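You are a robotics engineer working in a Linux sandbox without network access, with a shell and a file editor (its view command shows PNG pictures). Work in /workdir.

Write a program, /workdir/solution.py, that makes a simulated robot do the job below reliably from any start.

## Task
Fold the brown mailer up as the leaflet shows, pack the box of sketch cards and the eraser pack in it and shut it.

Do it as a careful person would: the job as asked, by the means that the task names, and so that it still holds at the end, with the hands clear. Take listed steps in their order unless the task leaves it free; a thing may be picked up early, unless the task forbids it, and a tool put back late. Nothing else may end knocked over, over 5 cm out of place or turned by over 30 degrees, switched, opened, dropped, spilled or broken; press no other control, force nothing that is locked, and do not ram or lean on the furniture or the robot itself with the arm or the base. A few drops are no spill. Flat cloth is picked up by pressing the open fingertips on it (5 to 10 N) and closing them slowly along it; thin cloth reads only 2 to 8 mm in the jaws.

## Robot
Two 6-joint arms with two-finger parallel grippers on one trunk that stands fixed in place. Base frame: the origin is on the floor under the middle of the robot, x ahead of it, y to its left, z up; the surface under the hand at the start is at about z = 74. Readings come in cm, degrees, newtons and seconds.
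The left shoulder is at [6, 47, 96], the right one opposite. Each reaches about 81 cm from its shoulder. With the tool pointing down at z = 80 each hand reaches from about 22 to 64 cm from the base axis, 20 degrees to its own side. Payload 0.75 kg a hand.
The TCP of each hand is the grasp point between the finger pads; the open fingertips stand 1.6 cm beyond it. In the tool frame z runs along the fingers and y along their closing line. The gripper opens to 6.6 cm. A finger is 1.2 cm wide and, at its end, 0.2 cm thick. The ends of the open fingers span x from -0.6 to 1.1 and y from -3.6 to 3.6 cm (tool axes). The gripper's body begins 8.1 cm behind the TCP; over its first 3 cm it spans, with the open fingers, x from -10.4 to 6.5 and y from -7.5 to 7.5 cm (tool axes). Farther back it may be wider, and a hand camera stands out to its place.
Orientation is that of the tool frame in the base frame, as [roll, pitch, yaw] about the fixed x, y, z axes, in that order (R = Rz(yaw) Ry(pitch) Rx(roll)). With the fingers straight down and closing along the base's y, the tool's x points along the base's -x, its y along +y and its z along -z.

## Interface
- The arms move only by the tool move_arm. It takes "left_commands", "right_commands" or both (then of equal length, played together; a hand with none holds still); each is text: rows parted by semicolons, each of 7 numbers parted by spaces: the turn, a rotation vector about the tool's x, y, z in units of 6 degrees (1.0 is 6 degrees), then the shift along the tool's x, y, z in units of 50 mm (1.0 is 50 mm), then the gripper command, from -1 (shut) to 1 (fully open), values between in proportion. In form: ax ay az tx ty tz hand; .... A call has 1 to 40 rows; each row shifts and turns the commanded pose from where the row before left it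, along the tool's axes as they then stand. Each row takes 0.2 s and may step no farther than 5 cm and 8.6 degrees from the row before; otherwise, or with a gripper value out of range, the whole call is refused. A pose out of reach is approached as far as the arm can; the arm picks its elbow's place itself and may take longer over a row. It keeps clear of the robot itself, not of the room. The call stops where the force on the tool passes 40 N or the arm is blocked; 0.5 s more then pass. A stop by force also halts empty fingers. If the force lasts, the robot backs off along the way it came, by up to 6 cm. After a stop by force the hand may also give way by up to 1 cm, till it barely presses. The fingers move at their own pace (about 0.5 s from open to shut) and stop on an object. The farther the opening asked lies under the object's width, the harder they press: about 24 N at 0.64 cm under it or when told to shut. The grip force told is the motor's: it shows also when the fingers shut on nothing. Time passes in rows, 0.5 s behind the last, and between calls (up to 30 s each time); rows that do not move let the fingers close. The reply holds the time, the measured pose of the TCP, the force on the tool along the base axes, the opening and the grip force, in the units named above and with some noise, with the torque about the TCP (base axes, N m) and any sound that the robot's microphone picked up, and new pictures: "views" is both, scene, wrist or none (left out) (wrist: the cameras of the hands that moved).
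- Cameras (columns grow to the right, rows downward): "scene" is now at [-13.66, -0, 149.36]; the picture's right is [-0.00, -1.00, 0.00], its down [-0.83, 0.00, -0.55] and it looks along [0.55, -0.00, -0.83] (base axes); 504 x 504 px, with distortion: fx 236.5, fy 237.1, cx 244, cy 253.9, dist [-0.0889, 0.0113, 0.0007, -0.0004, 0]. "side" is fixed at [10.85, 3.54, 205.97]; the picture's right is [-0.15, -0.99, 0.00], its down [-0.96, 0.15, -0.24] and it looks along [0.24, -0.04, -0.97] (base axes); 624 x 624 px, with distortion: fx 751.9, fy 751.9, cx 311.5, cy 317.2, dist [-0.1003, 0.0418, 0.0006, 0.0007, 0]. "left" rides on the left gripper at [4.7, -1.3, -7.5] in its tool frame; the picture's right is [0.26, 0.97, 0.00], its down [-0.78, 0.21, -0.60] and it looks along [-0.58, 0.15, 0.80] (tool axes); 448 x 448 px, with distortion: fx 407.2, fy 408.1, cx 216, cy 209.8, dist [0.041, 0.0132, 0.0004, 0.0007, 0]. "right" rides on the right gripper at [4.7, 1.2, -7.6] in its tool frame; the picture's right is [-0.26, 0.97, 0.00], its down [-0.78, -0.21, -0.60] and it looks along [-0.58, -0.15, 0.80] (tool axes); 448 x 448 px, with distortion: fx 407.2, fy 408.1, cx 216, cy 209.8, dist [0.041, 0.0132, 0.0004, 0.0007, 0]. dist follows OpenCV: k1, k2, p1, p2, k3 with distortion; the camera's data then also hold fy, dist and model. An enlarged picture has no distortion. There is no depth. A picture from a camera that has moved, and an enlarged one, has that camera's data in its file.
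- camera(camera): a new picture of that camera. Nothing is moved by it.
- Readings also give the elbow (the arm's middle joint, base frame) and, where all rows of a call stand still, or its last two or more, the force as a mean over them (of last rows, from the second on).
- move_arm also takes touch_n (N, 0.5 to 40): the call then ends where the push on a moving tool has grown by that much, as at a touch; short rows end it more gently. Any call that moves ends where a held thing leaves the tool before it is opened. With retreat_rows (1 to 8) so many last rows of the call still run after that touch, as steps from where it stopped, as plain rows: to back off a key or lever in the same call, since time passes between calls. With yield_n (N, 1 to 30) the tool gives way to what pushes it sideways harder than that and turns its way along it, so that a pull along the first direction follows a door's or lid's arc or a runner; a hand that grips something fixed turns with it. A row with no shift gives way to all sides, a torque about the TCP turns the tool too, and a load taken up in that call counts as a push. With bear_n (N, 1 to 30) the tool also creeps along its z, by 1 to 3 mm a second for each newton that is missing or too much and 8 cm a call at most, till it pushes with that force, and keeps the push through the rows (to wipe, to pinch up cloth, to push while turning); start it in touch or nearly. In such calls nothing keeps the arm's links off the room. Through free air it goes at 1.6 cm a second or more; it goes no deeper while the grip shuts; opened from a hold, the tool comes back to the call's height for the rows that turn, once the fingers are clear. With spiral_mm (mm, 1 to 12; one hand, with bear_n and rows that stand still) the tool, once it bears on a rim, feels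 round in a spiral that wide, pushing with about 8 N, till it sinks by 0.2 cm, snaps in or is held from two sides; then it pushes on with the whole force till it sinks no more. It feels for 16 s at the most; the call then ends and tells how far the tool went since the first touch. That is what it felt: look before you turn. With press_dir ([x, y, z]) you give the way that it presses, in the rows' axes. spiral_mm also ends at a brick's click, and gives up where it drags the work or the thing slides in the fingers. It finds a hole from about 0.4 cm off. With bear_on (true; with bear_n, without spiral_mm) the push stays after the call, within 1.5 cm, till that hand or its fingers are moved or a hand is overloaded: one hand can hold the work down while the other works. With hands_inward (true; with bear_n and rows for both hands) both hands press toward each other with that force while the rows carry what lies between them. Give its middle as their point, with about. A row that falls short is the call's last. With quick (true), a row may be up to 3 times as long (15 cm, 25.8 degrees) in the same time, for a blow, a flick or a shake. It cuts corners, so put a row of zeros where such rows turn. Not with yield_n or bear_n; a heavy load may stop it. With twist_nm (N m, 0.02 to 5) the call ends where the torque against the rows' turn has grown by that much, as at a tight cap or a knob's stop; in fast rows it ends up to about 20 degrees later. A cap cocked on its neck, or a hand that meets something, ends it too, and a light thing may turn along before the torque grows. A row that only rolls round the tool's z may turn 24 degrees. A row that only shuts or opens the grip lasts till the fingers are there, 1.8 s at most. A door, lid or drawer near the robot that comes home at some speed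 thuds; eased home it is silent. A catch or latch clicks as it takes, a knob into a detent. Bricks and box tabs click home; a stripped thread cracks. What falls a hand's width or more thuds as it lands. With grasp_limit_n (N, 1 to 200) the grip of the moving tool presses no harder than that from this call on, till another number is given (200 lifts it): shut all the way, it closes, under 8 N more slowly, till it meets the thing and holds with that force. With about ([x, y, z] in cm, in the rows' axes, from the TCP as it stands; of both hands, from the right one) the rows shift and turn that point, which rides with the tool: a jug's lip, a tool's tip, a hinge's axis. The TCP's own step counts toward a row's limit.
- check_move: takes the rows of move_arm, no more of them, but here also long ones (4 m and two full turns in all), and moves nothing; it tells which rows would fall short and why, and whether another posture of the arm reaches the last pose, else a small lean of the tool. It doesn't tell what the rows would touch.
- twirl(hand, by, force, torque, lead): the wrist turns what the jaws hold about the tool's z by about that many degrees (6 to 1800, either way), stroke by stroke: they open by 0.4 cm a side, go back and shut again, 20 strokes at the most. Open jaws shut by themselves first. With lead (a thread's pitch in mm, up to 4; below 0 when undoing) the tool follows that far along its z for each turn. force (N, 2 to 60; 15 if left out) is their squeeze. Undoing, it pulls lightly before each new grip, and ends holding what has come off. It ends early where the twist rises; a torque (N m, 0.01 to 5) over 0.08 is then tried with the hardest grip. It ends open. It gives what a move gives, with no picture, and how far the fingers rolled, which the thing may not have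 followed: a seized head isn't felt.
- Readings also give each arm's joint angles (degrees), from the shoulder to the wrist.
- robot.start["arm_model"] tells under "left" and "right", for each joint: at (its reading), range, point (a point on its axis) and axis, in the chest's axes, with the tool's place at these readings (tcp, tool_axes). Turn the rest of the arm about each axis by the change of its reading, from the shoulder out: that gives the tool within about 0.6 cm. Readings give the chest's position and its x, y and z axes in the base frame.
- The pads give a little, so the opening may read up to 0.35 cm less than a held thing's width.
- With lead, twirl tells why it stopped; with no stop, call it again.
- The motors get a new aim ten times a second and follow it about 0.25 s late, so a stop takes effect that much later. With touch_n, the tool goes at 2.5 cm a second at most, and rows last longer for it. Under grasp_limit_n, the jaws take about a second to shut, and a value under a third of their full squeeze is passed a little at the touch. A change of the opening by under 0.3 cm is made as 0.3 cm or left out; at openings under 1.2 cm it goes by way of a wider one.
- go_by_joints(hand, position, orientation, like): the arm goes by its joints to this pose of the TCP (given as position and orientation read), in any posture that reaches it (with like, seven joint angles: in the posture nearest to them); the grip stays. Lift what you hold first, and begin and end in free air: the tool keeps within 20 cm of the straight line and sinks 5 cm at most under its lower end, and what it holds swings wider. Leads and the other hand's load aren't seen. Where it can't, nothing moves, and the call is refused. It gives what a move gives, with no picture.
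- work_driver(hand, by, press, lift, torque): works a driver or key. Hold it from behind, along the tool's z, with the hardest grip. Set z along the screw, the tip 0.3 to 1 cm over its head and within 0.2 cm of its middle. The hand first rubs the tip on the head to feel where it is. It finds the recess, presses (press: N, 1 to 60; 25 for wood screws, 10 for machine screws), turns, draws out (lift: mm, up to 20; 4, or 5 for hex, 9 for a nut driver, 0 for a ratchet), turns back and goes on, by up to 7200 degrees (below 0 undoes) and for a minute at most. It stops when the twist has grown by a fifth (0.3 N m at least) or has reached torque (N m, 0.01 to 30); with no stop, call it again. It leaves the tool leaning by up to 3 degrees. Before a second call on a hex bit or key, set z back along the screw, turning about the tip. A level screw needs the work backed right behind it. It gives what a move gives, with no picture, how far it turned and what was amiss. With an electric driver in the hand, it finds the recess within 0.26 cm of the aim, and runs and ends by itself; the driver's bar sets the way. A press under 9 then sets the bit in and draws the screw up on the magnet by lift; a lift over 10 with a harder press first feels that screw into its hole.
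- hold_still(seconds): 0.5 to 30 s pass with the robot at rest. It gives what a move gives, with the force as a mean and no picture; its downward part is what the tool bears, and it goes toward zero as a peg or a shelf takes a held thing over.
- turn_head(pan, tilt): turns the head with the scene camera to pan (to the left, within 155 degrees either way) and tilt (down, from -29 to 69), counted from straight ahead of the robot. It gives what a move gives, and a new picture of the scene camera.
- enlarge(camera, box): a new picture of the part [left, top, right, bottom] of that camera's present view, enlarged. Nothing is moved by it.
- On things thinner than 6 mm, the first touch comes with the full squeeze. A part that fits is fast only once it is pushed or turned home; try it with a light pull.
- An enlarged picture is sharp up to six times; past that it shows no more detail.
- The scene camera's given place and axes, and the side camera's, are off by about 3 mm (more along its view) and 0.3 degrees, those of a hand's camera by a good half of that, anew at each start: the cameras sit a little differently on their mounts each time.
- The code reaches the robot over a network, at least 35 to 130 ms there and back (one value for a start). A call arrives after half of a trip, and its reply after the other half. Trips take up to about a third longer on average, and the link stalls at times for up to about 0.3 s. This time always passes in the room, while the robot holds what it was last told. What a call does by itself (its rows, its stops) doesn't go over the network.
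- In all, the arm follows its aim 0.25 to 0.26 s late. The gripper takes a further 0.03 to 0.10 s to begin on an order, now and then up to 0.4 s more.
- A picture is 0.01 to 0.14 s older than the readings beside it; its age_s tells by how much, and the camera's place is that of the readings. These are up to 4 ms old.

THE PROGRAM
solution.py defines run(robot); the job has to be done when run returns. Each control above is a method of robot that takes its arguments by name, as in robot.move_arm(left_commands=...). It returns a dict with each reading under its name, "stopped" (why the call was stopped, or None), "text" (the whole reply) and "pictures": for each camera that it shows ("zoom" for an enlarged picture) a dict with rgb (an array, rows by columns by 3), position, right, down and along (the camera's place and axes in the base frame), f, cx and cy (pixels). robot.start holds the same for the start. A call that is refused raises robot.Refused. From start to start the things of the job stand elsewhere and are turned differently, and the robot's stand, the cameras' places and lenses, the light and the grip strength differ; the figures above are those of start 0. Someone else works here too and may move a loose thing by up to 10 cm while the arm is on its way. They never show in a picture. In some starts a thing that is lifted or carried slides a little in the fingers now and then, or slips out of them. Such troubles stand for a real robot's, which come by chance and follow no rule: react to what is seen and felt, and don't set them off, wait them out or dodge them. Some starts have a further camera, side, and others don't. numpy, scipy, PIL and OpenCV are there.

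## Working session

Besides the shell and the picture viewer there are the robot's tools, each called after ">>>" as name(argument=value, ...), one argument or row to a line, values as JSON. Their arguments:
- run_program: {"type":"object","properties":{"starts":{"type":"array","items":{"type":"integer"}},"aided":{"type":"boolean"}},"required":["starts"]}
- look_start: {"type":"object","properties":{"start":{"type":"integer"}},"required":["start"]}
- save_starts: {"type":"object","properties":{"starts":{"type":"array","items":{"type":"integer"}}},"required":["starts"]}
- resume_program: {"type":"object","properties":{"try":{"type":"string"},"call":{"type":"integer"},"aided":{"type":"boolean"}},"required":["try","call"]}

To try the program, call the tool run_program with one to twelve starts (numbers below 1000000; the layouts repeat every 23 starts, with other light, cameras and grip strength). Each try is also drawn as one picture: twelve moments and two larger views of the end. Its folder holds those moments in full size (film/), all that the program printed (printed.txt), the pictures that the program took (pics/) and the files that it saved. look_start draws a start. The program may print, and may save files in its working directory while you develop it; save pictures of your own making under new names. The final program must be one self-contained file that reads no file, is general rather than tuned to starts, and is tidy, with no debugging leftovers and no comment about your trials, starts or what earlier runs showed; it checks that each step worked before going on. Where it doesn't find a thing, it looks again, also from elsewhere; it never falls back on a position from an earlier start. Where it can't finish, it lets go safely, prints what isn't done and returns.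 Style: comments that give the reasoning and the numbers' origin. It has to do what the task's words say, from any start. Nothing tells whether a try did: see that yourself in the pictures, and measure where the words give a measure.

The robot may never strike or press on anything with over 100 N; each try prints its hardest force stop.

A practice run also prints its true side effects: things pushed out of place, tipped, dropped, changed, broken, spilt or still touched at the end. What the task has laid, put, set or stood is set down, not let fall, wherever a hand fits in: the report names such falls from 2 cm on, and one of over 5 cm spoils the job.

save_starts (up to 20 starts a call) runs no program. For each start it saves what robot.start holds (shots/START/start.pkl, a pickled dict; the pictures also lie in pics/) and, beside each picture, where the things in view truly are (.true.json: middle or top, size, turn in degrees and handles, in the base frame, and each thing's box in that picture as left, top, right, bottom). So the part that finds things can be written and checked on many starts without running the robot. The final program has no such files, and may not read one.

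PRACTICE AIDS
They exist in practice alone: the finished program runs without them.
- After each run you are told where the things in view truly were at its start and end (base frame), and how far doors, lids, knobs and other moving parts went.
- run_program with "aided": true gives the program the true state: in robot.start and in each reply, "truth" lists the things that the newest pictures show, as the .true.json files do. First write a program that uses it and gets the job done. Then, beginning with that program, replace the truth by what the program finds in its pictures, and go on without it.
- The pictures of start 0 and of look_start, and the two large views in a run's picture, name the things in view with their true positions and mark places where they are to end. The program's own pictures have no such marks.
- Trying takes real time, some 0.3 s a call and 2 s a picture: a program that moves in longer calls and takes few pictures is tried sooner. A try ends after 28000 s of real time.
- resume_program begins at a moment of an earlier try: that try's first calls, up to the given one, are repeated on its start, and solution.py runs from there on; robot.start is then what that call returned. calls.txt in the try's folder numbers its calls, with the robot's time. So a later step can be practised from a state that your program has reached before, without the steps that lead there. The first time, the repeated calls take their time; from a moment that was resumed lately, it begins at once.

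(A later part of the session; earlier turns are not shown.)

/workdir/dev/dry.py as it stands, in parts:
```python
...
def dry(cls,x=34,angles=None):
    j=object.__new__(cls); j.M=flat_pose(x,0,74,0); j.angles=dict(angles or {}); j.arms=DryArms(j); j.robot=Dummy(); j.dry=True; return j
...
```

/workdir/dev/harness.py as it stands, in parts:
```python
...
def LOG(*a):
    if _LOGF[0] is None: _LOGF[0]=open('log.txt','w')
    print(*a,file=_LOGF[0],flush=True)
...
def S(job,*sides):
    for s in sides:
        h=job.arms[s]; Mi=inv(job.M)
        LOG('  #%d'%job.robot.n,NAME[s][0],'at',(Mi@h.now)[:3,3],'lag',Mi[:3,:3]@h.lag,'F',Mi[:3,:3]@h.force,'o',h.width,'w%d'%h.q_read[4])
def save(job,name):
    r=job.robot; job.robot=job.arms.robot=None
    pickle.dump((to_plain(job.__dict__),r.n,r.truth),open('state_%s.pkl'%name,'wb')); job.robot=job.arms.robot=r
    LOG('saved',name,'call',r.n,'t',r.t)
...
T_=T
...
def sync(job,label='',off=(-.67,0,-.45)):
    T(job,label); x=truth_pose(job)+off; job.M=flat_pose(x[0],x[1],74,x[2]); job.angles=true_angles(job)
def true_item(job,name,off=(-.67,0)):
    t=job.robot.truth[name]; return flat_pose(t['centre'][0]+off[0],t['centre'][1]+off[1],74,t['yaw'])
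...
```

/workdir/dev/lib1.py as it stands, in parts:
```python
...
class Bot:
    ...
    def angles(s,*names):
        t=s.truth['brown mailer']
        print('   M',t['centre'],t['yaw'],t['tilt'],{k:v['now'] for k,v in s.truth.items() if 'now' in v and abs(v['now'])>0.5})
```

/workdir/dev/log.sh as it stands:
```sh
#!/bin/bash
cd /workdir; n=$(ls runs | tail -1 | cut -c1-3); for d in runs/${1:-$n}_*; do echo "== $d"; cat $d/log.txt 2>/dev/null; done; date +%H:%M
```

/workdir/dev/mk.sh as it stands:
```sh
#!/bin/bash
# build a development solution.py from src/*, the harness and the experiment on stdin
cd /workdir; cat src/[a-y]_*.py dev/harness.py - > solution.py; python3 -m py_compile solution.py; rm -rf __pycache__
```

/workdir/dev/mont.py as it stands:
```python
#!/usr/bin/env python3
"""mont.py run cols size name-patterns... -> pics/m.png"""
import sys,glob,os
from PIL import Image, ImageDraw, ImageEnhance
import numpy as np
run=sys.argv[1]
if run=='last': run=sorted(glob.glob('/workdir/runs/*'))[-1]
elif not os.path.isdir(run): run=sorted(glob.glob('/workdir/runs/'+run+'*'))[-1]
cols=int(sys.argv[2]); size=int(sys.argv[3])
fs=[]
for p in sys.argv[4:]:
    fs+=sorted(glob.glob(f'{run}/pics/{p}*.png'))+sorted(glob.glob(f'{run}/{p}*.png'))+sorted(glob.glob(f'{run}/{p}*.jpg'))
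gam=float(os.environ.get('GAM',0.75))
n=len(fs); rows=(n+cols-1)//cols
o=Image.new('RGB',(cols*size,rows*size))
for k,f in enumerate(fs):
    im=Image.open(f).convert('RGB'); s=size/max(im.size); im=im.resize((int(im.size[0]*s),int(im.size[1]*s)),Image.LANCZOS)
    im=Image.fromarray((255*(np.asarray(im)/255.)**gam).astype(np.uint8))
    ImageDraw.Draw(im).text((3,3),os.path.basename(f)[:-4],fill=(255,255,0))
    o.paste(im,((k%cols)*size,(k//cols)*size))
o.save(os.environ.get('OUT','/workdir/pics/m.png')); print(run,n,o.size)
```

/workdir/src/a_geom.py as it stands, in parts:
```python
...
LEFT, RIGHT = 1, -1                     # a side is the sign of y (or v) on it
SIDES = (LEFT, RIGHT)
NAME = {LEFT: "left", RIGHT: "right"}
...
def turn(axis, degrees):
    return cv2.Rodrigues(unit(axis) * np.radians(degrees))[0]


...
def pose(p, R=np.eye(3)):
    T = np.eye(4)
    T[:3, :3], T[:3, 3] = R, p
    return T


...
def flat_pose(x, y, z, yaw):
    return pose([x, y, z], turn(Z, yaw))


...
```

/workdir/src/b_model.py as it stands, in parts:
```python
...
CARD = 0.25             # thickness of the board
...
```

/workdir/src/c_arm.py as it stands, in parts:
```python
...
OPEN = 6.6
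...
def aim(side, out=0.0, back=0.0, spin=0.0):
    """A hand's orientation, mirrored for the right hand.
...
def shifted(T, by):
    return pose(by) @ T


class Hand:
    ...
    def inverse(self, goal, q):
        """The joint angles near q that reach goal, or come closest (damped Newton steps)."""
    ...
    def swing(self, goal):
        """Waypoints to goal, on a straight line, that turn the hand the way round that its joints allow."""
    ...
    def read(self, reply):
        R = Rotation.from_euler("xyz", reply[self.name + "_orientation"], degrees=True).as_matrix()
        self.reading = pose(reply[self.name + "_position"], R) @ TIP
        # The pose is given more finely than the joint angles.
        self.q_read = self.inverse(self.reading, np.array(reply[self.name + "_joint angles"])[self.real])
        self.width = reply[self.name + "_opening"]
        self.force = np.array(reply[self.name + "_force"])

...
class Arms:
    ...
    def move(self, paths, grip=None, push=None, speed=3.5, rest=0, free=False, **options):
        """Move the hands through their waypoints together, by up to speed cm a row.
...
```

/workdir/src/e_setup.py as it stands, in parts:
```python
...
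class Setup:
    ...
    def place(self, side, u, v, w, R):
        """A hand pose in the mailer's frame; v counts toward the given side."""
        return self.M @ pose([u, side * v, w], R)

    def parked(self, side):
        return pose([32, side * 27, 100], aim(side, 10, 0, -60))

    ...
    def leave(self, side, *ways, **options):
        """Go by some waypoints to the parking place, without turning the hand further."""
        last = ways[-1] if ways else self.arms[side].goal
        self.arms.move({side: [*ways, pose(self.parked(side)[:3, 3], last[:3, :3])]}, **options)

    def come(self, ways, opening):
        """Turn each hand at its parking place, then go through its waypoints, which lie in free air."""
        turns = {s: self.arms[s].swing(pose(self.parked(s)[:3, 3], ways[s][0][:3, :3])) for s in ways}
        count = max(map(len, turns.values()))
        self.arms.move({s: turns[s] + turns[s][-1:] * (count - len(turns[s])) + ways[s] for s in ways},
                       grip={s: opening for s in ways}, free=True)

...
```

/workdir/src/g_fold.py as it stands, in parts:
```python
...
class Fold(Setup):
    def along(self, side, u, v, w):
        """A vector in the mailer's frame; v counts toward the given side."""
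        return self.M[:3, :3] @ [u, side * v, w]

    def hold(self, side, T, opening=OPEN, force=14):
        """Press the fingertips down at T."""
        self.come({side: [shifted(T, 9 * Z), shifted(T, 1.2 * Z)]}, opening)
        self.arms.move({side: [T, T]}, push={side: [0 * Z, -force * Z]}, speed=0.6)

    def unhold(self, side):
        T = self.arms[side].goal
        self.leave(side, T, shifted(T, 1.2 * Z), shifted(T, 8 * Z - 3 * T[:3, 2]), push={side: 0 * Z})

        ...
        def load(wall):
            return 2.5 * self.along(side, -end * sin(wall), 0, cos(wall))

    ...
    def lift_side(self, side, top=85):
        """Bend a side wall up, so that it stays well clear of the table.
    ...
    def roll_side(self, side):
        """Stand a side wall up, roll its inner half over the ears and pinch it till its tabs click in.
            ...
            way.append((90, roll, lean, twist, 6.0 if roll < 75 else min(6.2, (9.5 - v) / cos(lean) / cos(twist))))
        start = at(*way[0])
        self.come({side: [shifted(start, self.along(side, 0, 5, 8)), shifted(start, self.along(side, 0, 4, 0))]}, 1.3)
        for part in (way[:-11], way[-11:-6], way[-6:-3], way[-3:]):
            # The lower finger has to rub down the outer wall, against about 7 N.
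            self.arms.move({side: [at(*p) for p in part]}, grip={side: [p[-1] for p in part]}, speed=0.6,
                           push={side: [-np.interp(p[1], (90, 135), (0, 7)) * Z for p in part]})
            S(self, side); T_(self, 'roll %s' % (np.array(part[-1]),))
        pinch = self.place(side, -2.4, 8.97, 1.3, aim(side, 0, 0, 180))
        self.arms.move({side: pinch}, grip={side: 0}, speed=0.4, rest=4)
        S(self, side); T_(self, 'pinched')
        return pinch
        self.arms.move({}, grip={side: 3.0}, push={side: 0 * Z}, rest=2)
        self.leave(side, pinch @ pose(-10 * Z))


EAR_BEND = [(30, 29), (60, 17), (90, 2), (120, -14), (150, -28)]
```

>>> resume_program(
  try="036_start2",
  call=196,
  aided=true,
)

```text
start 2: the program ran to its end; ended at 546 s after 32 calls; force stops 0; side effects: mailer is still touched; mailer left side is still touched; mailer left inner is still touched; picture: runs/038_start2/film.png
truly, at the start (base frame, cm): brown mailer middle [36.1, 1.2, 74.1], turned -97.0 degrees; box of sketch cards middle [46.7, -21.0, 74.9], turned 114.0 degrees; brown mailer inside top [36.5, 1.1, 74.3], turned -97.0 degrees; eraser pack middle [49.8, 29.0, 74.9], turned 160.0 degrees; brown mailer right wall top middle [34.3, -13.7, 74.1], turned to 0.0 degrees (shut 90.0, open 0.0); brown mailer right outer wall middle [34.7, -10.7, 74.1], turned to -0.0 degrees (shut 90.0, open 0.0); brown mailer right inner wall middle [34.0, -16.6, 74.1], turned to 0.0 degrees (shut 90.0, open 0.0); brown mailer right front ear middle [26.3, -9.3, 74.1], turned to -0.0 degrees (shut 90.0, open 0.0); brown mailer right back ear middle [43.1, -11.3, 74.1], turned to 0.0 degrees (shut 90.0, open 0.0); brown mailer left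 front ear middle [29.1, 13.7, 74.1], turned to -0.0 degrees (shut 90.0, open 0.0); brown mailer left outer wall middle [37.5, 13.1, 74.1], turned to -0.0 degrees (shut 90.0, open 0.0); brown mailer left wall top middle [37.9, 16.1, 74.1], turned to 0.0 degrees (shut 90.0, open 0.0); brown mailer front wall middle [27.6, 2.2, 74.1], turned to 0.0 degrees (shut 90.0, open 0.0); brown mailer left inner wall middle [38.2, 19.0, 74.1], turned to 0.0 degrees (shut 90.0, open 0.0); brown mailer back wall middle [44.6, 0.2, 74.1], turned to -0.0 degrees (shut 90.0, open 0.0); brown mailer right lid wing middle [51.9, -10.9, 74.1], turned to 0.0 degrees (shut 90.0, open 0.0)
truly, at the end (base frame, cm): brown mailer middle [42.5, -0.1, 74.1], turned -93.0 degrees; box of sketch cards middle [42.7, -41.8, 74.9], turned 87.0 degrees; brown mailer inside top [42.9, -0.2, 74.3], turned -93.0 degrees; eraser pack middle [28.0, 29.7, 74.9], turned 161.0 degrees; brown mailer left front ear middle [39.7, 9.0, 76.7], turned to 89.8 degrees (shut 90.0, open 0.0); brown mailer left outer wall middle [43.0, 9.2, 76.8], turned to 90.4 degrees (shut 90.0, open 0.0); brown mailer left inner wall middle [43.0, 8.5, 77.0], turned to 100.3 degrees (shut 90.0, open 0.0); brown mailer right front ear middle [38.8, -8.8, 76.7], turned to 92.8 degrees (shut 90.0, open 0.0); brown mailer left wall top middle [43.0, 8.8, 79.5], turned to 80.1 degrees (shut 90.0, open 0.0); brown mailer front wall middle [36.7, 0.1, 76.8], turned to 90.0 degrees (shut 90.0, open 0.0); brown mailer left back ear middle [46.4, 8.7, 76.8], turned to 89.8 degrees (shut 90.0, open 0.0); brown mailer right back ear middle [45.5, -9.1, 76.8], turned to 94.6 degrees (shut 90.0, open 0.0); brown mailer right outer wall middle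 [42.0, -12.1, 74.2], turned to 0.7 degrees (shut 90.0, open 0.0); brown mailer back wall middle [48.6, -0.4, 76.8], turned to 87.3 degrees (shut 90.0, open 0.0); brown mailer right wall top middle [41.8, -15.1, 74.2], turned to 0.2 degrees (shut 90.0, open 0.0); brown mailer left lid wing middle [49.4, 9.7, 85.3], turned to 0.0 degrees (shut 90.0, open 0.0)
truly, parts that move: brown mailer right wall top turns from 90 (shut) to 0 (open) degrees: 0 at the start, 0 to 0.3 on the way, 0.2 at the end; brown mailer right outer wall turns from 90 (shut) to 0 (open) degrees: -0 at the start, -0 to 1 on the way, 0.7 at the end; brown mailer right inner wall turns from 90 (shut) to 0 (open) degrees: 0 at the start, 0 to 0.1 on the way, 0.1 at the end; brown mailer right front ear turns from 90 (shut) to 0 (open) degrees: -0 at the start, -0 to 92.8 on the way, 92.8 at the end; brown mailer right back ear turns from 90 (shut) to 0 (open) degrees: 0 at the start, 0 to 94.7 on the way, 94.6 at the end; brown mailer left front ear turns from 90 (shut) to 0 (open) degrees: -0 at the start, -0 to 95.1 on the way, 89.8 at the end; brown mailer left outer wall turns from 90 (shut) to 0 (open) degrees: -0 at the start, -0 to 90.6 on the way, 90.4 at the end; brown mailer left wall top turns from 90 (shut) to 0 (open) degrees: 0 at the start, 0 to 98.9 on the way, 80.1 at the end
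```

```bash
cd /workdir && dev/log.sh | tail -26; python3 dev/mont.py last 3 400 '*left'
```

```text
  #213 l at [-2.47  8.94  1.62] lag [ 0.07  0.03 -0.32] F [ 0.82 -0.57  0.7 ] o 1.27 w55
   >> taken
T#214 up5 [42.4, -0.3, 74.1] -2.0 tilt 0 BEr=95 BEl=90 FEr=93 FEl=90 Inl=106 Our=1 Oul=90 Rml=69 back=87 front=90
  #215 l at [-2.36  9.16  1.6 ] lag [-0.04 -0.19 -0.3 ] F [-1.16  1.45 14.4 ] o 0.83 w56
   >> taken
T#216 down14 [42.4, -0.3, 74.1] -3.0 tilt 0 BEr=95 BEl=90 FEr=93 FEl=90 Inl=110 Our=1 Oul=90 Rml=70 back=87 front=90
  #217 l at [-2.8   9.43  0.77] lag [ 0.4  -0.46  0.53] F [-2.06  1.42 -0.8 ] o 2.37 w56
   >> taken
T#218 open [42.4, -0.3, 74.1] -2.0 tilt 0 BEr=95 BEl=90 FEr=93 FEl=90 Inl=109 Our=1 Oul=90 Rml=69 back=87 front=90
  #219 l at [-2.84  9.34  0.8 ] lag [ 0.44 -0.37  0.5 ] F [ 0.62 -0.57  0.2 ] o 0.83 w55
   >> taken
T#220 again [42.4, -0.2, 74.1] -2.0 tilt 0 BEr=95 BEl=90 FEr=93 FEl=90 Inl=110 Our=1 Oul=90 Rml=70 back=87 front=90
   >> heard: click, click
  #221 l at [-2.64  9.38  0.74] lag [ 0.24 -0.41  0.56] F [-7.9  11.99  4.2 ] o 1.03 w66
   >> taken
T#222 tilt8 [42.6, -0.2, 74.2] -3.0 tilt 0 BEr=95 BEl=90 FEr=93 FEl=90 Inl=100 Our=1 Oul=90 Rml=80 back=87 front=90
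  #223 l at [-2.65  9.28  0.65] lag [ 0.25 -0.31  0.65] F [ 5.17 -6.39 -0.8 ] o 0.97 w46
   >> taken
T#224 tilt-8 [42.6, -0.2, 74.1] -3.0 tilt 0 BEr=95 BEl=90 FEr=93 FEl=90 Inl=101 Our=1 Oul=90 Rml=80 back=87 front=90
  #225 l at [-2.62  9.45  0.67] lag [ 0.22 -0.48  0.63] F [-6.98 -3.09  3.8 ] o 0.83 w55
   >> taken
T#226 out8 [42.6, -0.1, 74.1] -3.0 tilt 0 BEr=95 BEl=90 FEr=93 FEl=90 Inl=100 Our=1 Oul=90 Rml=80 back=87 front=90
  #227 l at [-2.66  9.33  0.69] lag [ 0.26 -0.36  0.61] F [-4.41 17.13  2.6 ] o 0.85 w56
   >> taken
T#228 in8 [42.5, -0.1, 74.1] -3.0 tilt 0 BEr=95 BEl=90 FEr=93 FEl=90 Inl=100 Our=1 Oul=90 Rml=80 back=87 front=90
05:40
/workdir/runs/038_start2 10 (1200, 1600)
```

```bash
cd /workdir && dev/log.sh | sed -n 10,20p; python3 dev/mont.py last 5 300 '*left'
```

```text
  #208 l at [-2.55  8.61  1.56] lag [ 0.15  0.36 -0.26] F [ 1.46 -1.34  5.4 ] o 2.02 w55
T#209 pinched [42.3, -0.3, 74.1] -2.0 tilt 0 BEr=95 BEl=89 FEr=93 FEl=90 Inl=76 Our=1 Oul=89 Rml=88 back=87 front=90
saved stall call 209 t 529.4
  #209 l at [-2.55  8.61  1.56] lag [ 0.15  0.36 -0.26] F [ 1.46 -1.34  5.4 ] o 2.02 w55
   >> taken
T#210 stall [42.3, -0.3, 74.1] -2.0 tilt 0 BEr=95 BEl=89 FEr=93 FEl=90 Inl=76 Our=1 Oul=89 Rml=88 back=87 front=90
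  #211 l at [-2.53  8.67  1.57] lag [ 0.13  0.3  -0.27] F [ 0.4  -2.49 -0.2 ] o 1.91 w55
   >> taken
T#212 nopush [42.4, -0.3, 74.1] -2.0 tilt 0 BEr=95 BEl=89 FEr=93 FEl=90 Inl=80 Our=1 Oul=89 Rml=85 back=87 front=90
  #213 l at [-2.47  8.94  1.62] lag [ 0.07  0.03 -0.32] F [ 0.82 -0.57  0.7 ] o 1.27 w55
   >> taken
/workdir/runs/038_start2 10 (1500, 600)
```

View /workdir/pics/m.png

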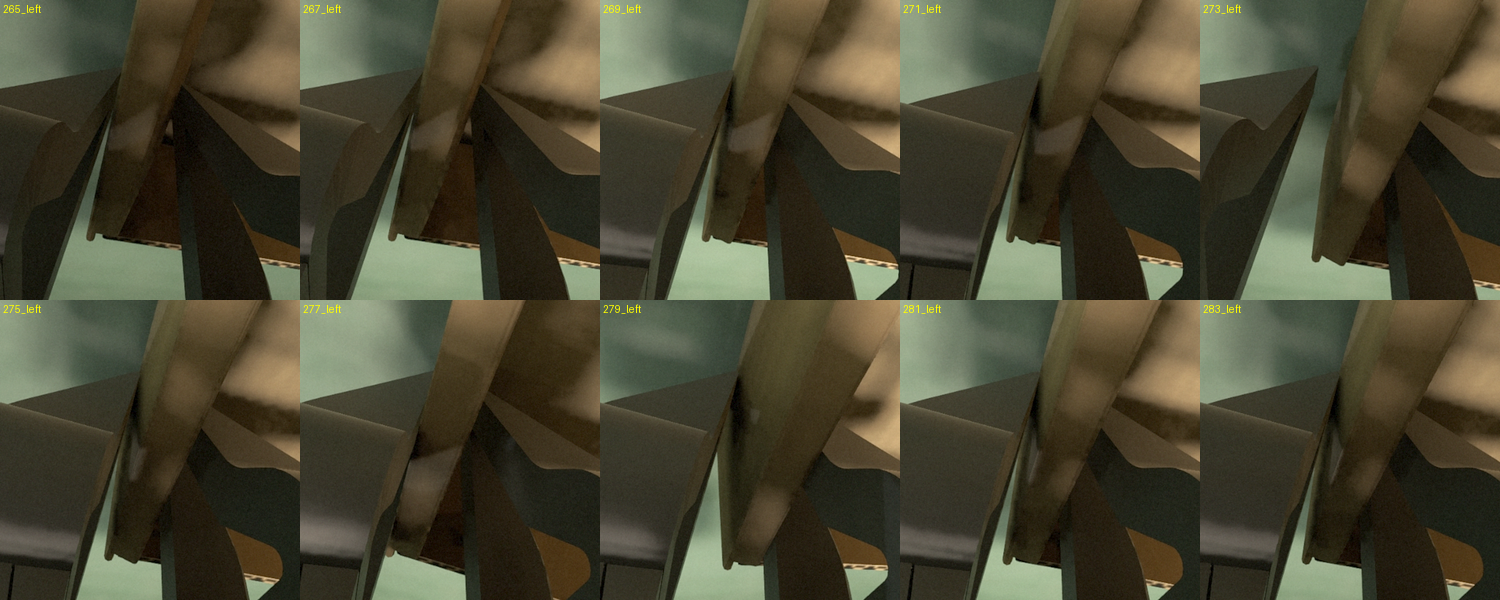

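```bash
cd /workdir && python3 - <<'EOF'
s=open('src/g_fold.py').read()
a=s.index("        pinch = self.place(side, -2.4, 8.97, 1.3")
b=s.index("EAR_BEND = [")
s=s[:a]+'''
        def rocked(lean):
            return self.place(side, -2.4, 8.97, 1.3, aim(side, lean, 0, 180))

        self.arms.move({side: rocked(-3)}, grip={side: 2.0}, push={side: 0 * Z}, speed=0.4)
        S(self, side); T_(self, 'ready')
        for _ in range(3):
            self.arms.move({}, grip={side: 0}, rest=1)
            self.arms.move({side: rocked(5)}, push={side: 2 * Z}, speed=0.25, rest=2)
            S(self, side); T_(self, 'pinched')
            if self.arms[side].width < 1.2:
                break
            self.arms.move({side: rocked(-3)}, grip={side: self.arms[side].width + 0.3}, push={side: 0 * Z}, speed=0.4)
        self.arms.move({side: rocked(-6)}, push={side: -6 * Z}, speed=0.25, rest=2)
        S(self, side); T_(self, 'seated')
        self.arms.move({side: rocked(0)}, grip={side: 1.6}, push={side: 0 * Z}, rest=2)
        S(self, side); T_(self, 'opened')
        self.arms.move({}, grip={side: 3}, rest=1)
        self.leave(side, rocked(0) @ pose(-10 * Z))


'''+s[b:]
open('src/g_fold.py','w').write(s)
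EOF
dev/mk.sh <<'EOF'
def run(robot):
    j=load(robot,Fold,'036','l1')
    for s in SIDES:
        if s<0: j.lift_side(s); sync(j,'lifted'); save(j,'l%d'%s)
        if j.angles['outer',s]<28: return
        j.hold(-s,j.place(-s,-1.7,3.2,CARD,aim(-s,22,-8,90)),0)
        j.roll_side(s); j.unhold(-s)
        sync(j,'rolled'); save(j,'r%d'%s)
        if j.angles['outer',s]<80: return
EOF
```

```text
(no output)
```

>>> resume_program(
  try="036_start2",
  call=196,
  aided=true,
)

```text
start 2: the program ran to its end; ended at 616 s after 62 calls; force stops 0; side effects: none; picture: runs/039_start2/film.png
truly, at the start (base frame, cm): brown mailer middle [36.1, 1.2, 74.1], turned -97.0 degrees; box of sketch cards middle [46.7, -21.0, 74.9], turned 114.0 degrees; brown mailer inside top [36.5, 1.1, 74.3], turned -97.0 degrees; eraser pack middle [49.8, 29.0, 74.9], turned 160.0 degrees; brown mailer right wall top middle [34.3, -13.7, 74.1], turned to 0.0 degrees (shut 90.0, open 0.0); brown mailer right outer wall middle [34.7, -10.7, 74.1], turned to -0.0 degrees (shut 90.0, open 0.0); brown mailer right inner wall middle [34.0, -16.6, 74.1], turned to 0.0 degrees (shut 90.0, open 0.0); brown mailer right front ear middle [26.3, -9.3, 74.1], turned to -0.0 degrees (shut 90.0, open 0.0); brown mailer right back ear middle [43.1, -11.3, 74.1], turned to 0.0 degrees (shut 90.0, open 0.0); brown mailer left front ear middle [29.1, 13.7, 74.1], turned to -0.0 degrees (shut 90.0, open 0.0); brown mailer left outer wall middle [37.5, 13.1, 74.1], turned to -0.0 degrees (shut 90.0, open 0.0); brown mailer left wall top middle [37.9, 16.1, 74.1], turned to 0.0 degrees (shut 90.0, open 0.0); brown mailer front wall middle [27.6, 2.2, 74.1], turned to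 0.0 degrees (shut 90.0, open 0.0); brown mailer left inner wall middle [38.2, 19.0, 74.1], turned to 0.0 degrees (shut 90.0, open 0.0); brown mailer back wall middle [44.6, 0.2, 74.1], turned to -0.0 degrees (shut 90.0, open 0.0); brown mailer right lid wing middle [51.9, -10.9, 74.1], turned to 0.0 degrees (shut 90.0, open 0.0)
truly, at the end (base frame, cm): brown mailer middle [42.7, -0.1, 74.1], turned -92.0 degrees; box of sketch cards middle [42.7, -41.8, 74.9], turned 87.0 degrees; brown mailer inside top [43.1, -0.1, 74.3], turned -92.0 degrees; eraser pack middle [28.0, 29.7, 74.9], turned 161.0 degrees; brown mailer right lid wing middle [48.4, -10.4, 85.3], turned to 0.0 degrees (shut 90.0, open 0.0); brown mailer left lid wing middle [49.0, 9.8, 85.3], turned to 0.0 degrees (shut 90.0, open 0.0); brown mailer right wall top middle [42.4, -9.1, 79.5], turned to 80.6 degrees (shut 90.0, open 0.0); brown mailer left wall top middle [42.9, 8.9, 79.5], turned to 80.2 degrees (shut 90.0, open 0.0); board clip middle [45.8, 44.5, 77.9], turned -90.0 degrees; brown mailer right front ear middle [39.1, -9.0, 76.7], turned to 89.5 degrees (shut 90.0, open 0.0); brown mailer right outer wall middle [42.4, -9.5, 76.8], turned to 89.5 degrees (shut 90.0, open 0.0); brown mailer left front ear middle [39.6, 9.0, 76.7], turned to 89.5 degrees (shut 90.0, open 0.0); brown mailer right inner wall middle [42.4, -8.8, 77.0], turned to 98.5 degrees (shut 90.0, open 0.0); brown mailer tuck flap middle [48.9, -0.3, 93.2], turned to 0.0 degrees (shut 90.0, open 0.0); brown mailer left outer wall middle [42.9, 9.2, 76.8], turned to 89.5 degrees (shut 90.0, open 0.0); brown mailer left inner wall middle [42.9, 8.5, 77.0], turned to 98.9 degrees (shut 90.0, open 0.0)
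truly, parts that move: brown mailer right wall top turns from 90 (shut) to 0 (open) degrees: 0 at the start, 0 to 99.2 on the way, 80.6 at the end; brown mailer right outer wall turns from 90 (shut) to 0 (open) degrees: -0 at the start, -0 to 90.6 on the way, 89.5 at the end; brown mailer right inner wall turns from 90 (shut) to 0 (open) degrees: 0 at the start, 0 to 107.9 on the way, 98.5 at the end; brown mailer right front ear turns from 90 (shut) to 0 (open) degrees: -0 at the start, -0 to 92.8 on the way, 89.5 at the end; brown mailer right back ear turns from 90 (shut) to 0 (open) degrees: 0 at the start, 0 to 94.7 on the way, 89.5 at the end; brown mailer left front ear turns from 90 (shut) to 0 (open) degrees: -0 at the start, -0 to 93.2 on the way, 89.5 at the end; brown mailer left outer wall turns from 90 (shut) to 0 (open) degrees: -0 at the start, -0 to 90.6 on the way, 89.5 at the end; brown mailer left wall top turns from 90 (shut) to 0 (open) degrees: 0 at the start, 0 to 98.9 on the way, 80.2 at the end
```

```bash
cd /workdir && dev/log.sh | cut -c1-170
```

```text
== runs/039_start2
  #200 l at [-4.1  10.24  8.72] lag [-0.23 -0.38 -0.02] F [-3.17  4.07  2.9 ] o 5.98 w35
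T#201 roll [90. 20. 36. 40.  6.] [42.4, -0.4, 74.1] -2.0 tilt 0 BEr=95 BEl=96 FEr=93 FEl=92 Inl=8 Our=1 Oul=91 Rml=10 back=87 front=90
  #202 l at [-3.29  7.25  5.02] lag [-0.37 -0.2  -0.33] F [-3.53  5.46  4.5 ] o 6.33 w33
T#203 roll [90.  87.  30.  24.   6.2] [42.4, -0.4, 74.1] -2.0 tilt 0 BEr=95 BEl=96 FEr=93 FEl=93 Inl=12 Our=1 Oul=91 Rml=69 back=87 front=90
  #204 l at [-2.38  7.53  2.82] lag [-0.02 -0.19  0.36] F [-2.03  3.12  4.1 ] o 4.07 w59
T#205 roll [ 90.   126.     0.     0.     4.31] [42.4, -0.4, 74.1] -2.0 tilt 0 BEr=95 BEl=94 FEr=93 FEl=93 Inl=31 Our=1 Oul=90 Rml=99 back=87 front=90
  #206 l at [-2.55  8.41  1.36] lag [0.15 0.01 0.15] F [ 2.37 -4.11  5.  ] o 2.37 w56
T#207 roll [ 90.   165.     0.     0.     2.15] [42.4, -0.4, 74.1] -2.0 tilt 0 BEr=95 BEl=89 FEr=93 FEl=90 Inl=64 Our=1 Oul=89 Rml=96 back=87 front=90
  #208 l at [-2.55  8.43  1.41] lag [ 0.15  0.54 -0.11] F [-2.64  3.29 -0.3 ] o 2.37 w58
T#209 ready [42.4, -0.4, 74.1] -2.0 tilt 0 BEr=95 BEl=89 FEr=93 FEl=90 Inl=65 Our=1 Oul=89 Rml=96 back=87 front=90
  #211 l at [-2.53  9.09  1.53] lag [ 0.13 -0.12 -0.23] F [ 1.55 -1.24  0.7 ] o 0.9 w50
T#212 pinched [42.4, -0.4, 74.1] -2.0 tilt 0 BEr=95 BEl=90 FEr=93 FEl=90 Inl=110 Our=1 Oul=90 Rml=70 back=87 front=90
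   >> heard: click, click
  #213 l at [-2.53  9.16  1.43] lag [ 0.13 -0.19 -0.13] F [-6.35  8.45 11.9 ] o 0.92 w63
T#214 seated [42.4, -0.4, 74.1] -2.0 tilt 0 BEr=95 BEl=90 FEr=93 FEl=90 Inl=100 Our=1 Oul=90 Rml=80 back=87 front=90
  #215 l at [-2.27  9.14  1.09] lag [-0.13 -0.17  0.21] F [ 4.01 -5.04 -2.1 ] o 1.61 w56
T#216 opened [42.4, -0.4, 74.1] -2.0 tilt 0 BEr=95 BEl=90 FEr=93 FEl=90 Inl=99 Our=1 Oul=90 Rml=80 back=88 front=90
T#220 rolled [42.4, -0.3, 74.1] -2.0 tilt 0 BEr=95? BEl=90? FEr=93 FEl=90 Inl=99 Our=1 Oul=90 Rml=80 back=88? front=90?
saved r1 call 220 t 542.8
  #224 r at [ -3.17 -20.49   1.7 ] lag [-0.03 -0.01 -0.12] F [-2.06 -0.99  2.2 ] o 3.47 w35
  #224 l at [-5.94  2.74  3.91] lag [ 0.04 -0.24  0.39] F [ 4.81 -4.59 -2.1 ] o 0.21 w47
T#225 tilted [42.3, -0.1, 75.4] -2.0 tilt 3 BEr=95? BEl=90 FEr=93 FEl=90 Inl=99 Our=1 Oul=90 Rml=80 back=88 front=90
  #227 r at [ -3.15 -16.92   4.19] lag [-0.05  0.16  0.16] F [ 0.24 -0.79 -3.9 ] o 3.5 w33
  #227 l at [-5.8   2.71  2.67] lag [-0.1  -0.21  0.13] F [-3.42  4.85  8.1 ] o 0.21 w49
T#228 under [42.5, 0.0, 74.2] -2.0 tilt 0 BEr=95 BEl=90 FEr=93 FEl=90 Inr=7 Inl=99 Our=15 Oul=90 Rmr=8 Rml=80 back=88 front=90
  #229 r at [-2.95 -8.83  9.15] lag [-0.25  0.37  0.06] F [-3.43 -3.96  1.7 ] o 3.5 w37
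  #229 l at [-5.8   2.72  2.67] lag [-0.1  -0.22  0.13] F [-3.11  4.56  7.9 ] o 0.21 w49
T#230 top [42.5, 0.0, 74.1] -2.0 tilt 0 BEr=95 BEl=90 FEr=93 FEl=90 Inr=6 Inl=99 Our=77 Oul=90 Rmr=7 Rml=80 back=88? front=90
T#234 lifted [42.5, 0.0, 74.1] -2.0 tilt 0 BEr=95? BEl=90? FEr=93 FEl=90 Inr=1 Inl=99 Our=36 Oul=90 Rmr=1 Rml=80 back=88? front=90?
saved l-1 call 234 t 573.3
  #238 r at [ -4.07 -10.32   8.64] lag [-0.26  0.45  0.06] F [-3.49 -3.13  2.1 ] o 5.96 w30
T#239 roll [90. 20. 36. 40.  6.] [42.7, -0.2, 74.1] -2.0 tilt 0 BEr=95? BEl=90 FEr=93 FEl=90 Inr=8 Inl=99 Our=91 Oul=90 Rmr=9 Rml=80 back=88 front=90
  #240 r at [-3.28 -7.25  4.86] lag [-0.38  0.2  -0.16] F [-1.45 -4.26  3.9 ] o 6.28 w28
T#241 roll [90.  87.  30.  24.   6.2] [42.7, -0.2, 74.1] -2.0 tilt 0 BEr=95 BEl=90 FEr=93 FEl=90 Inr=12 Inl=99 Our=91 Oul=90 Rmr=70 Rml=80 back=88 front=90
  #242 r at [-2.38 -7.65  2.6 ] lag [-0.02  0.3   0.58] F [-2.15 -4.28  3.8 ] o 4.23 w58
T#243 roll [ 90.   126.     0.     0.     4.31] [42.7, -0.2, 74.1] -2.0 tilt 0 BEr=94 BEl=90 FEr=93 FEl=90 Inr=32 Inl=99 Our=91 Oul=90 Rmr=99 Rml=80 back=88 front=90
  #244 r at [-2.69 -8.37  1.3 ] lag [ 0.29 -0.05  0.21] F [1.74 4.47 6.4 ] o 2.39 w55
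T#245 roll [ 90.   165.     0.     0.     2.15] [42.7, -0.2, 74.1] -2.0 tilt 0 BEr=89 BEl=90 FEr=90 FEl=90 Inr=62 Inl=99 Our=89 Oul=90 Rmr=97 Rml=80 back=88 front=90
  #246 r at [-2.71 -8.42  1.35] lag [ 0.31 -0.55 -0.05] F [-2.53 -1.89  2.3 ] o 2.39 w57
T#247 ready [42.7, -0.2, 74.1] -2.0 tilt 0 BEr=89 BEl=90 FEr=90 FEl=90 Inr=64 Inl=99 Our=89 Oul=90 Rmr=96 Rml=80 back=88 front=90
  #249 r at [-2.63 -9.07  1.39] lag [ 0.23  0.1  -0.09] F [1.16 3.74 0.9 ] o 0.87 w48
T#250 pinched [42.7, -0.2, 74.1] -2.0 tilt 0 BEr=90 BEl=90 FEr=90 FEl=90 Inr=108 Inl=99 Our=90 Oul=90 Rmr=72 Rml=80 back=88 front=90
   >> heard: click, click
  #251 r at [-2.65 -9.1   1.3 ] lag [0.25 0.13 0.  ] F [-5.36 -6.7  11.8 ] o 0.92 w62
T#252 seated [42.7, -0.2, 74.1] -2.0 tilt 0 BEr=90 BEl=90 FEr=90 FEl=90 Inr=100 Inl=99 Our=90 Oul=90 Rmr=81 Rml=80 back=88 front=90
  #253 r at [-2.45 -9.33  0.9 ] lag [0.05 0.36 0.4 ] F [ 4.21  5.36 -2.  ] o 1.61 w53
T#254 opened [42.7, -0.2, 74.1] -2.0 tilt 0 BEr=90 BEl=90 FEr=90 FEl=90 Inr=98 Inl=99 Our=90 Oul=90 Rmr=81 Rml=80 back=88 front=90
T#258 rolled [42.7, -0.1, 74.1] -2.0 tilt 0 BEr=90? BEl=90? FEr=90 FEl=90 Inr=98 Inl=99 Our=90 Oul=90 Rmr=81 Rml=80 back=89? front=90?
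saved r-1 call 258 t 615.5
05:45
```

```bash
cd /workdir && cat > /tmp/exp.py <<'EOF'
def seat(self):
    spots={s:self.place(s,-2.5,8.95,5.65,aim(s,15,0,-90)) for s in SIDES}
    self.come({s:[shifted(T,7*Z),shifted(T,1.2*Z)] for s,T in spots.items()},0)
    self.arms.move({s:[T,T] for s,T in spots.items()},push={s:[0*Z,-15*Z] for s in SIDES},speed=.6,rest=2)
    S(self,*SIDES); T_(self,'rims')
    self.arms.move({s:[T,shifted(T,6*Z),pose(self.parked(s)[:3,3],T[:3,:3])] for s,T in spots.items()},push={s:0*Z for s in SIDES})
def pack(self,side,A,v,width):
    G=pose([0,0,.8],aim(LEFT,0,-14,180)); B=self.M@pose([.45,side*v,CARD])
    h=self.arms[side]; best=None
    for flip in (0,180):
        T=A@pose([0,0,0],turn(Z,flip))@G; q=h.q_goal
        for W in h.swing(T): q=h.inverse(W,q)
        m=np.minimum(q-h.limits[:,0],h.limits[:,1]-q)[[3,5]].min()
        if best is None or m>best[0]: best=m,T
    T=best[1]; P=B@G
    self.come({side:[shifted(T,10*Z),shifted(T,2.5*Z)]},OPEN)
    self.arms.move({side:T},speed=1); self.arms.move({},grip={side:0},grasp_limit_n=10); S(self,side)
    self.arms.move({side:shifted(T,1.5*Z)},speed=1)
    beside=self.M@pose([-2,side*16,1.5])@G
    self.arms.move({side:h.swing(beside)},speed=2.5)
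    self.arms.move({side:[shifted(beside,5.5*Z),shifted(P,6.8*Z+self.along(side,-1,0,0)),shifted(P,5*Z)]},speed=2,free=True); S(self,side); T_(self,'over',cam=NAME[side])
    self.arms.move({side:[shifted(P,Z),P]},speed=.6,push={side:[0*Z,0*Z,-2*Z]}); S(self,side)
    self.arms.move({},grip={side:width+.7},push={side:0*Z},grasp_limit_n=200,rest=2); S(self,side)
    self.leave(side,P@pose(-2.5*Z),P@pose(-11*Z))
EOF
(cat /tmp/exp.py; cat <<'EOF'
ang={'front':90,'back':88}
for s in SIDES: ang.update({('front ear',s):90,('back ear',s):90,('outer',s):90,('rim',s):80,('inner',s):99})
j=dry(Fold,42,ang); seat(j)
pack(j,RIGHT,flat_pose(42,-42,74,-3),2.7,5.6)
pack(j,LEFT,flat_pose(28,29.7,74,161),3.5,4.0)
EOF
) | dev/dry.py; python3 - <<'EOF'
import pickle
d,n,t=pickle.load(open('/workdir/runs/039_start2/state_r-1.pkl','rb'))
for k in ('box of sketch cards','eraser pack','inside'): print(t[k])
EOF
```

```text
come:579 [16] HH/d405/d405=2.3@12
seat:4 [7] HH/d405/d405=2.3@0
seat:6 [10] HH/d405/d405=2.3@0
{'name': 'box of sketch cards', 'centre': [42.7, -41.8, 74.9], 'size': [9.2, 5.6, 1.8], 'yaw': 87.0, 'tilt': 0, 'foot_top_z': [74.0, 75.8]}
{'name': 'eraser pack', 'centre': [28.0, 29.7, 74.9], 'size': [5.6, 4.0, 1.8], 'yaw': 161.0, 'tilt': 0, 'foot_top_z': [74.0, 75.8]}
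{'name': 'brown mailer inside', 'top': [43.1, -0.1, 74.3], 'size': [14.2, 9.1], 'yaw': -92.0}
```

```bash
cd /workdir && sed -i 's/aim(s,15,0,-90)/aim(s,15,-5,90)/' /tmp/exp.py && (cat /tmp/exp.py; cat <<'EOF'
ang={'front':90,'back':88}
for s in SIDES: ang.update({('front ear',s):90,('back ear',s):90,('outer',s):90,('rim',s):80,('inner',s):99})
j=dry(Fold,42,ang); seat(j)
pack(j,RIGHT,flat_pose(42,-42,74,87),2.7,5.6)
pack(j,LEFT,flat_pose(28,29.7,74,161),3.5,4.0)
EOF
) | dev/dry.py; (cat /tmp/exp.py; cat <<'EOF'
def run(robot):
    j=load(robot,Fold,'039','r-1')
    seat(j); sync(j,'seated')
    pack(j,RIGHT,true_item(j,'box of sketch cards'),2.7,5.6); sync(j,'cards'); LOG(j.robot.truth['box of sketch cards'])
    pack(j,LEFT,true_item(j,'eraser pack'),3.5,4.0); sync(j,'eraser'); LOG(j.robot.truth['box of sketch cards'],j.robot.truth['eraser pack'])
    save(j,'packed')
EOF
) | dev/mk.sh
```

```text
(no output)
```

>>> resume_program(
  try="039_start2",
  call=258,
  aided=true,
)

```text
start 2: the program ran to its end; ended at 691 s after 29 calls; force stops 0; side effects: none; picture: runs/040_start2/film.png
truly, at the start (base frame, cm): brown mailer middle [36.1, 1.2, 74.1], turned -97.0 degrees; box of sketch cards middle [46.7, -21.0, 74.9], turned 114.0 degrees; brown mailer inside top [36.5, 1.1, 74.3], turned -97.0 degrees; eraser pack middle [49.8, 29.0, 74.9], turned 160.0 degrees; brown mailer right wall top middle [34.3, -13.7, 74.1], turned to 0.0 degrees (shut 90.0, open 0.0); brown mailer right outer wall middle [34.7, -10.7, 74.1], turned to -0.0 degrees (shut 90.0, open 0.0); brown mailer right inner wall middle [34.0, -16.6, 74.1], turned to 0.0 degrees (shut 90.0, open 0.0); brown mailer right front ear middle [26.3, -9.3, 74.1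], turned to -0.0 degrees (shut 90.0, open 0.0); brown mailer right back ear middle [43.1, -11.3, 74.1], turned to 0.0 degrees (shut 90.0, open 0.0); brown mailer left front ear middle [29.1, 13.7, 74.1], turned to -0.0 degrees (shut 90.0, open 0.0); brown mailer left outer wall middle [37.5, 13.1, 74.1], turned to -0.0 degrees (shut 90.0, open 0.0); brown mailer left wall top middle [37.9, 16.1, 74.1], turned to 0.0 degrees (shut 90.0, open 0.0); brown mailer front wall middle [27.6, 2.2, 74.1], turned to 0.0 degrees (shut 90.0, open 0.0); brown mailer left inner wall middle [38.2, 19.0, 74.1], turned to 0.0 degrees (shut 90.0, open 0.0); brown mailer back wall middle [44.6, 0.2, 74.1], turned to -0.0 degrees (shut 90.0, open 0.0); brown mailer right lid wing middle [51.9, -10.9, 74.1], turned to 0.0 degrees (shut 90.0, open 0.0)
truly, at the end (base frame, cm): brown mailer middle [42.5, 0.0, 74.1], turned -92.0 degrees; box of sketch cards middle [42.8, -3.0, 75.2], turned 178.0 degrees; brown mailer inside top [42.9, 0.0, 74.3], turned -92.0 degrees; eraser pack middle [43.2, 3.8, 75.2], turned -1.0 degrees; brown mailer right lid wing middle [48.2, -10.3, 85.3], turned to 0.0 degrees (shut 90.0, open 0.0); brown mailer left lid wing middle [48.8, 9.9, 85.3], turned to 0.0 degrees (shut 90.0, open 0.0); brown mailer right wall top middle [42.3, -9.0, 79.5], turned to 80.6 degrees (shut 90.0, open 0.0); brown mailer left wall top middle [42.8, 9.0, 79.5], turned to 80.2 degrees (shut 90.0, open 0.0); brown mailer left front ear middle [39.5, 9.1, 76.7], turned to 89.5 degrees (shut 90.0, open 0.0); brown mailer right front ear middle [38.9, -8.9, 76.7], turned to 89.5 degrees (shut 90.0, open 0.0); board clip middle [45.8, 44.5, 77.9], turned -90.0 degrees; brown mailer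 right outer wall middle [42.2, -9.4, 76.8], turned to 89.5 degrees (shut 90.0, open 0.0); brown mailer left outer wall middle [42.8, 9.3, 76.8], turned to 89.6 degrees (shut 90.0, open 0.0); brown mailer right inner wall middle [42.3, -8.7, 77.0], turned to 98.5 degrees (shut 90.0, open 0.0); brown mailer left inner wall middle [42.8, 8.6, 77.0], turned to 98.9 degrees (shut 90.0, open 0.0); brown mailer tuck flap middle [48.6, -0.2, 93.2], turned to 0.0 degrees (shut 90.0, open 0.0)
truly, parts that move: brown mailer right wall top turns from 90 (shut) to 0 (open) degrees: 0 at the start, 0 to 99.2 on the way, 80.6 at the end; brown mailer right outer wall turns from 90 (shut) to 0 (open) degrees: -0 at the start, -0 to 90.6 on the way, 89.5 at the end; brown mailer right inner wall turns from 90 (shut) to 0 (open) degrees: 0 at the start, 0 to 107.9 on the way, 98.5 at the end; brown mailer right front ear turns from 90 (shut) to 0 (open) degrees: -0 at the start, -0 to 92.8 on the way, 89.5 at the end; brown mailer right back ear turns from 90 (shut) to 0 (open) degrees: 0 at the start, 0 to 94.7 on the way, 89.5 at the end; brown mailer left front ear turns from 90 (shut) to 0 (open) degrees: -0 at the start, -0 to 93.2 on the way, 89.5 at the end; brown mailer left outer wall turns from 90 (shut) to 0 (open) degrees: -0 at the start, -0 to 90.6 on the way, 89.6 at the end; brown mailer left wall top turns from 90 (shut) to 0 (open) degrees: 0 at the start, 0 to 98.9 on the way, 80.2 at the end
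```

```bash
cd /workdir && dev/log.sh | cut -c1-270; python3 dev/mont.py last 3 400 '[0-9]*'
```

```text
== runs/040_start2
  #261 l at [-2.54  8.92  5.64] lag [0.04 0.03 0.01] F [-0.29 -0.31 22.6 ] o 0.0 w38
  #261 r at [-2.66 -9.09  5.52] lag [0.16 0.14 0.13] F [-2.41 -2.39 20.4 ] o 0.0 w36
T#262 rims [42.7, -0.1, 74.1] -2.0 tilt 0 BEr=90 BEl=90 FEr=90 FEl=90 Inr=98 Inl=99 Our=90 Oul=90 Rmr=81 Rml=80 back=89? front=90?
T#264 seated [42.6, -0.1, 74.1] -2.0 tilt 0 BEr=90? BEl=90? FEr=90 FEl=90 Inr=98 Inl=99 Our=90 Oul=90 Rmr=81 Rml=80 back=89? front=90?
  #268 r at [  1.47 -41.75   0.71] lag [0.12 0.08 0.09] F [-0.52  0.58  5.5 ] o 5.57 w40
  #271 r at [ 0.39 -2.73  5.73] lag [0.06 0.03 0.32] F [-3.14 -4.52 -0.2 ] o 5.57 w59
   >> taken
T#272 over [42.6, -0.1, 74.1] -2.0 tilt 0 BEr=90 BEl=90? FEr=90 FEl=90? Inr=98 Inl=99 Our=90 Oul=90 Rmr=81 Rml=80 back=89 front=90
  #273 r at [ 0.49 -2.85  0.87] lag [-0.04  0.15  0.18] F [-0.71  0.27  9.1 ] o 5.57 w53
  #274 r at [ 0.42 -2.93  0.73] lag [0.03 0.23 0.32] F [-1.69 -3.06  0.9 ] o 6.33 w53
T#276 cards [42.6, -0.3, 74.1] -1.0 tilt 0 BEr=90? BEl=90? FEr=90 FEl=90 Inr=98 Inl=99 Our=90 Oul=90 Rmr=81 Rml=80 back=89? front=90?
{'name': 'box of sketch cards', 'centre': [42.9, -3.2, 75.2], 'size': [9.2, 5.6, 1.8], 'yaw': 178.0, 'tilt': 0, 'foot_top_z': [74.3, 76.1]}
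  #279 l at [-15.63  29.47   0.66] lag [0.09 0.02 0.14] F [0.67 0.92 4.6 ] o 3.91 w43
  #282 l at [0.8  3.8  5.93] lag [-0.35 -0.3   0.12] F [-4.99  5.74 -0.1 ] o 3.91 w58
   >> taken
T#283 over [42.6, -0.3, 74.1] -1.0 tilt 0 BEr=90? BEl=90 FEr=90? FEl=90 Inr=98 Inl=99 Our=90? Oul=90 Rmr=81 Rml=80 back=89 front=90
  #284 l at [0.76 3.88 0.98] lag [-0.31 -0.38  0.07] F [-2.82  3.61  4.8 ] o 3.91 w52
  #285 l at [0.62 4.07 0.71] lag [-0.17 -0.57  0.34] F [-3.35  4.49  1.6 ] o 4.74 w52
T#287 eraser [42.5, 0.0, 74.1] -2.0 tilt 0 BEr=90? BEl=90? FEr=90 FEl=90 Inr=98 Inl=99 Our=90 Oul=90 Rmr=81 Rml=80 back=89? front=90?
{'name': 'box of sketch cards', 'centre': [42.8, -3.0, 75.2], 'size': [9.2, 5.6, 1.8], 'yaw': 178.0, 'tilt': 0, 'foot_top_z': [74.3, 76.1]} {'name': 'eraser pack', 'centre': [43.2, 3.8, 75.2], 'size': [5.6, 4.0, 1.8], 'yaw': -1.0, 'tilt': 0, 'foot_top_z': [74.3, 76.1]}
saved packed call 287 t 690.6
05:53
/workdir/runs/040_start2 7 (1200, 1200)
```

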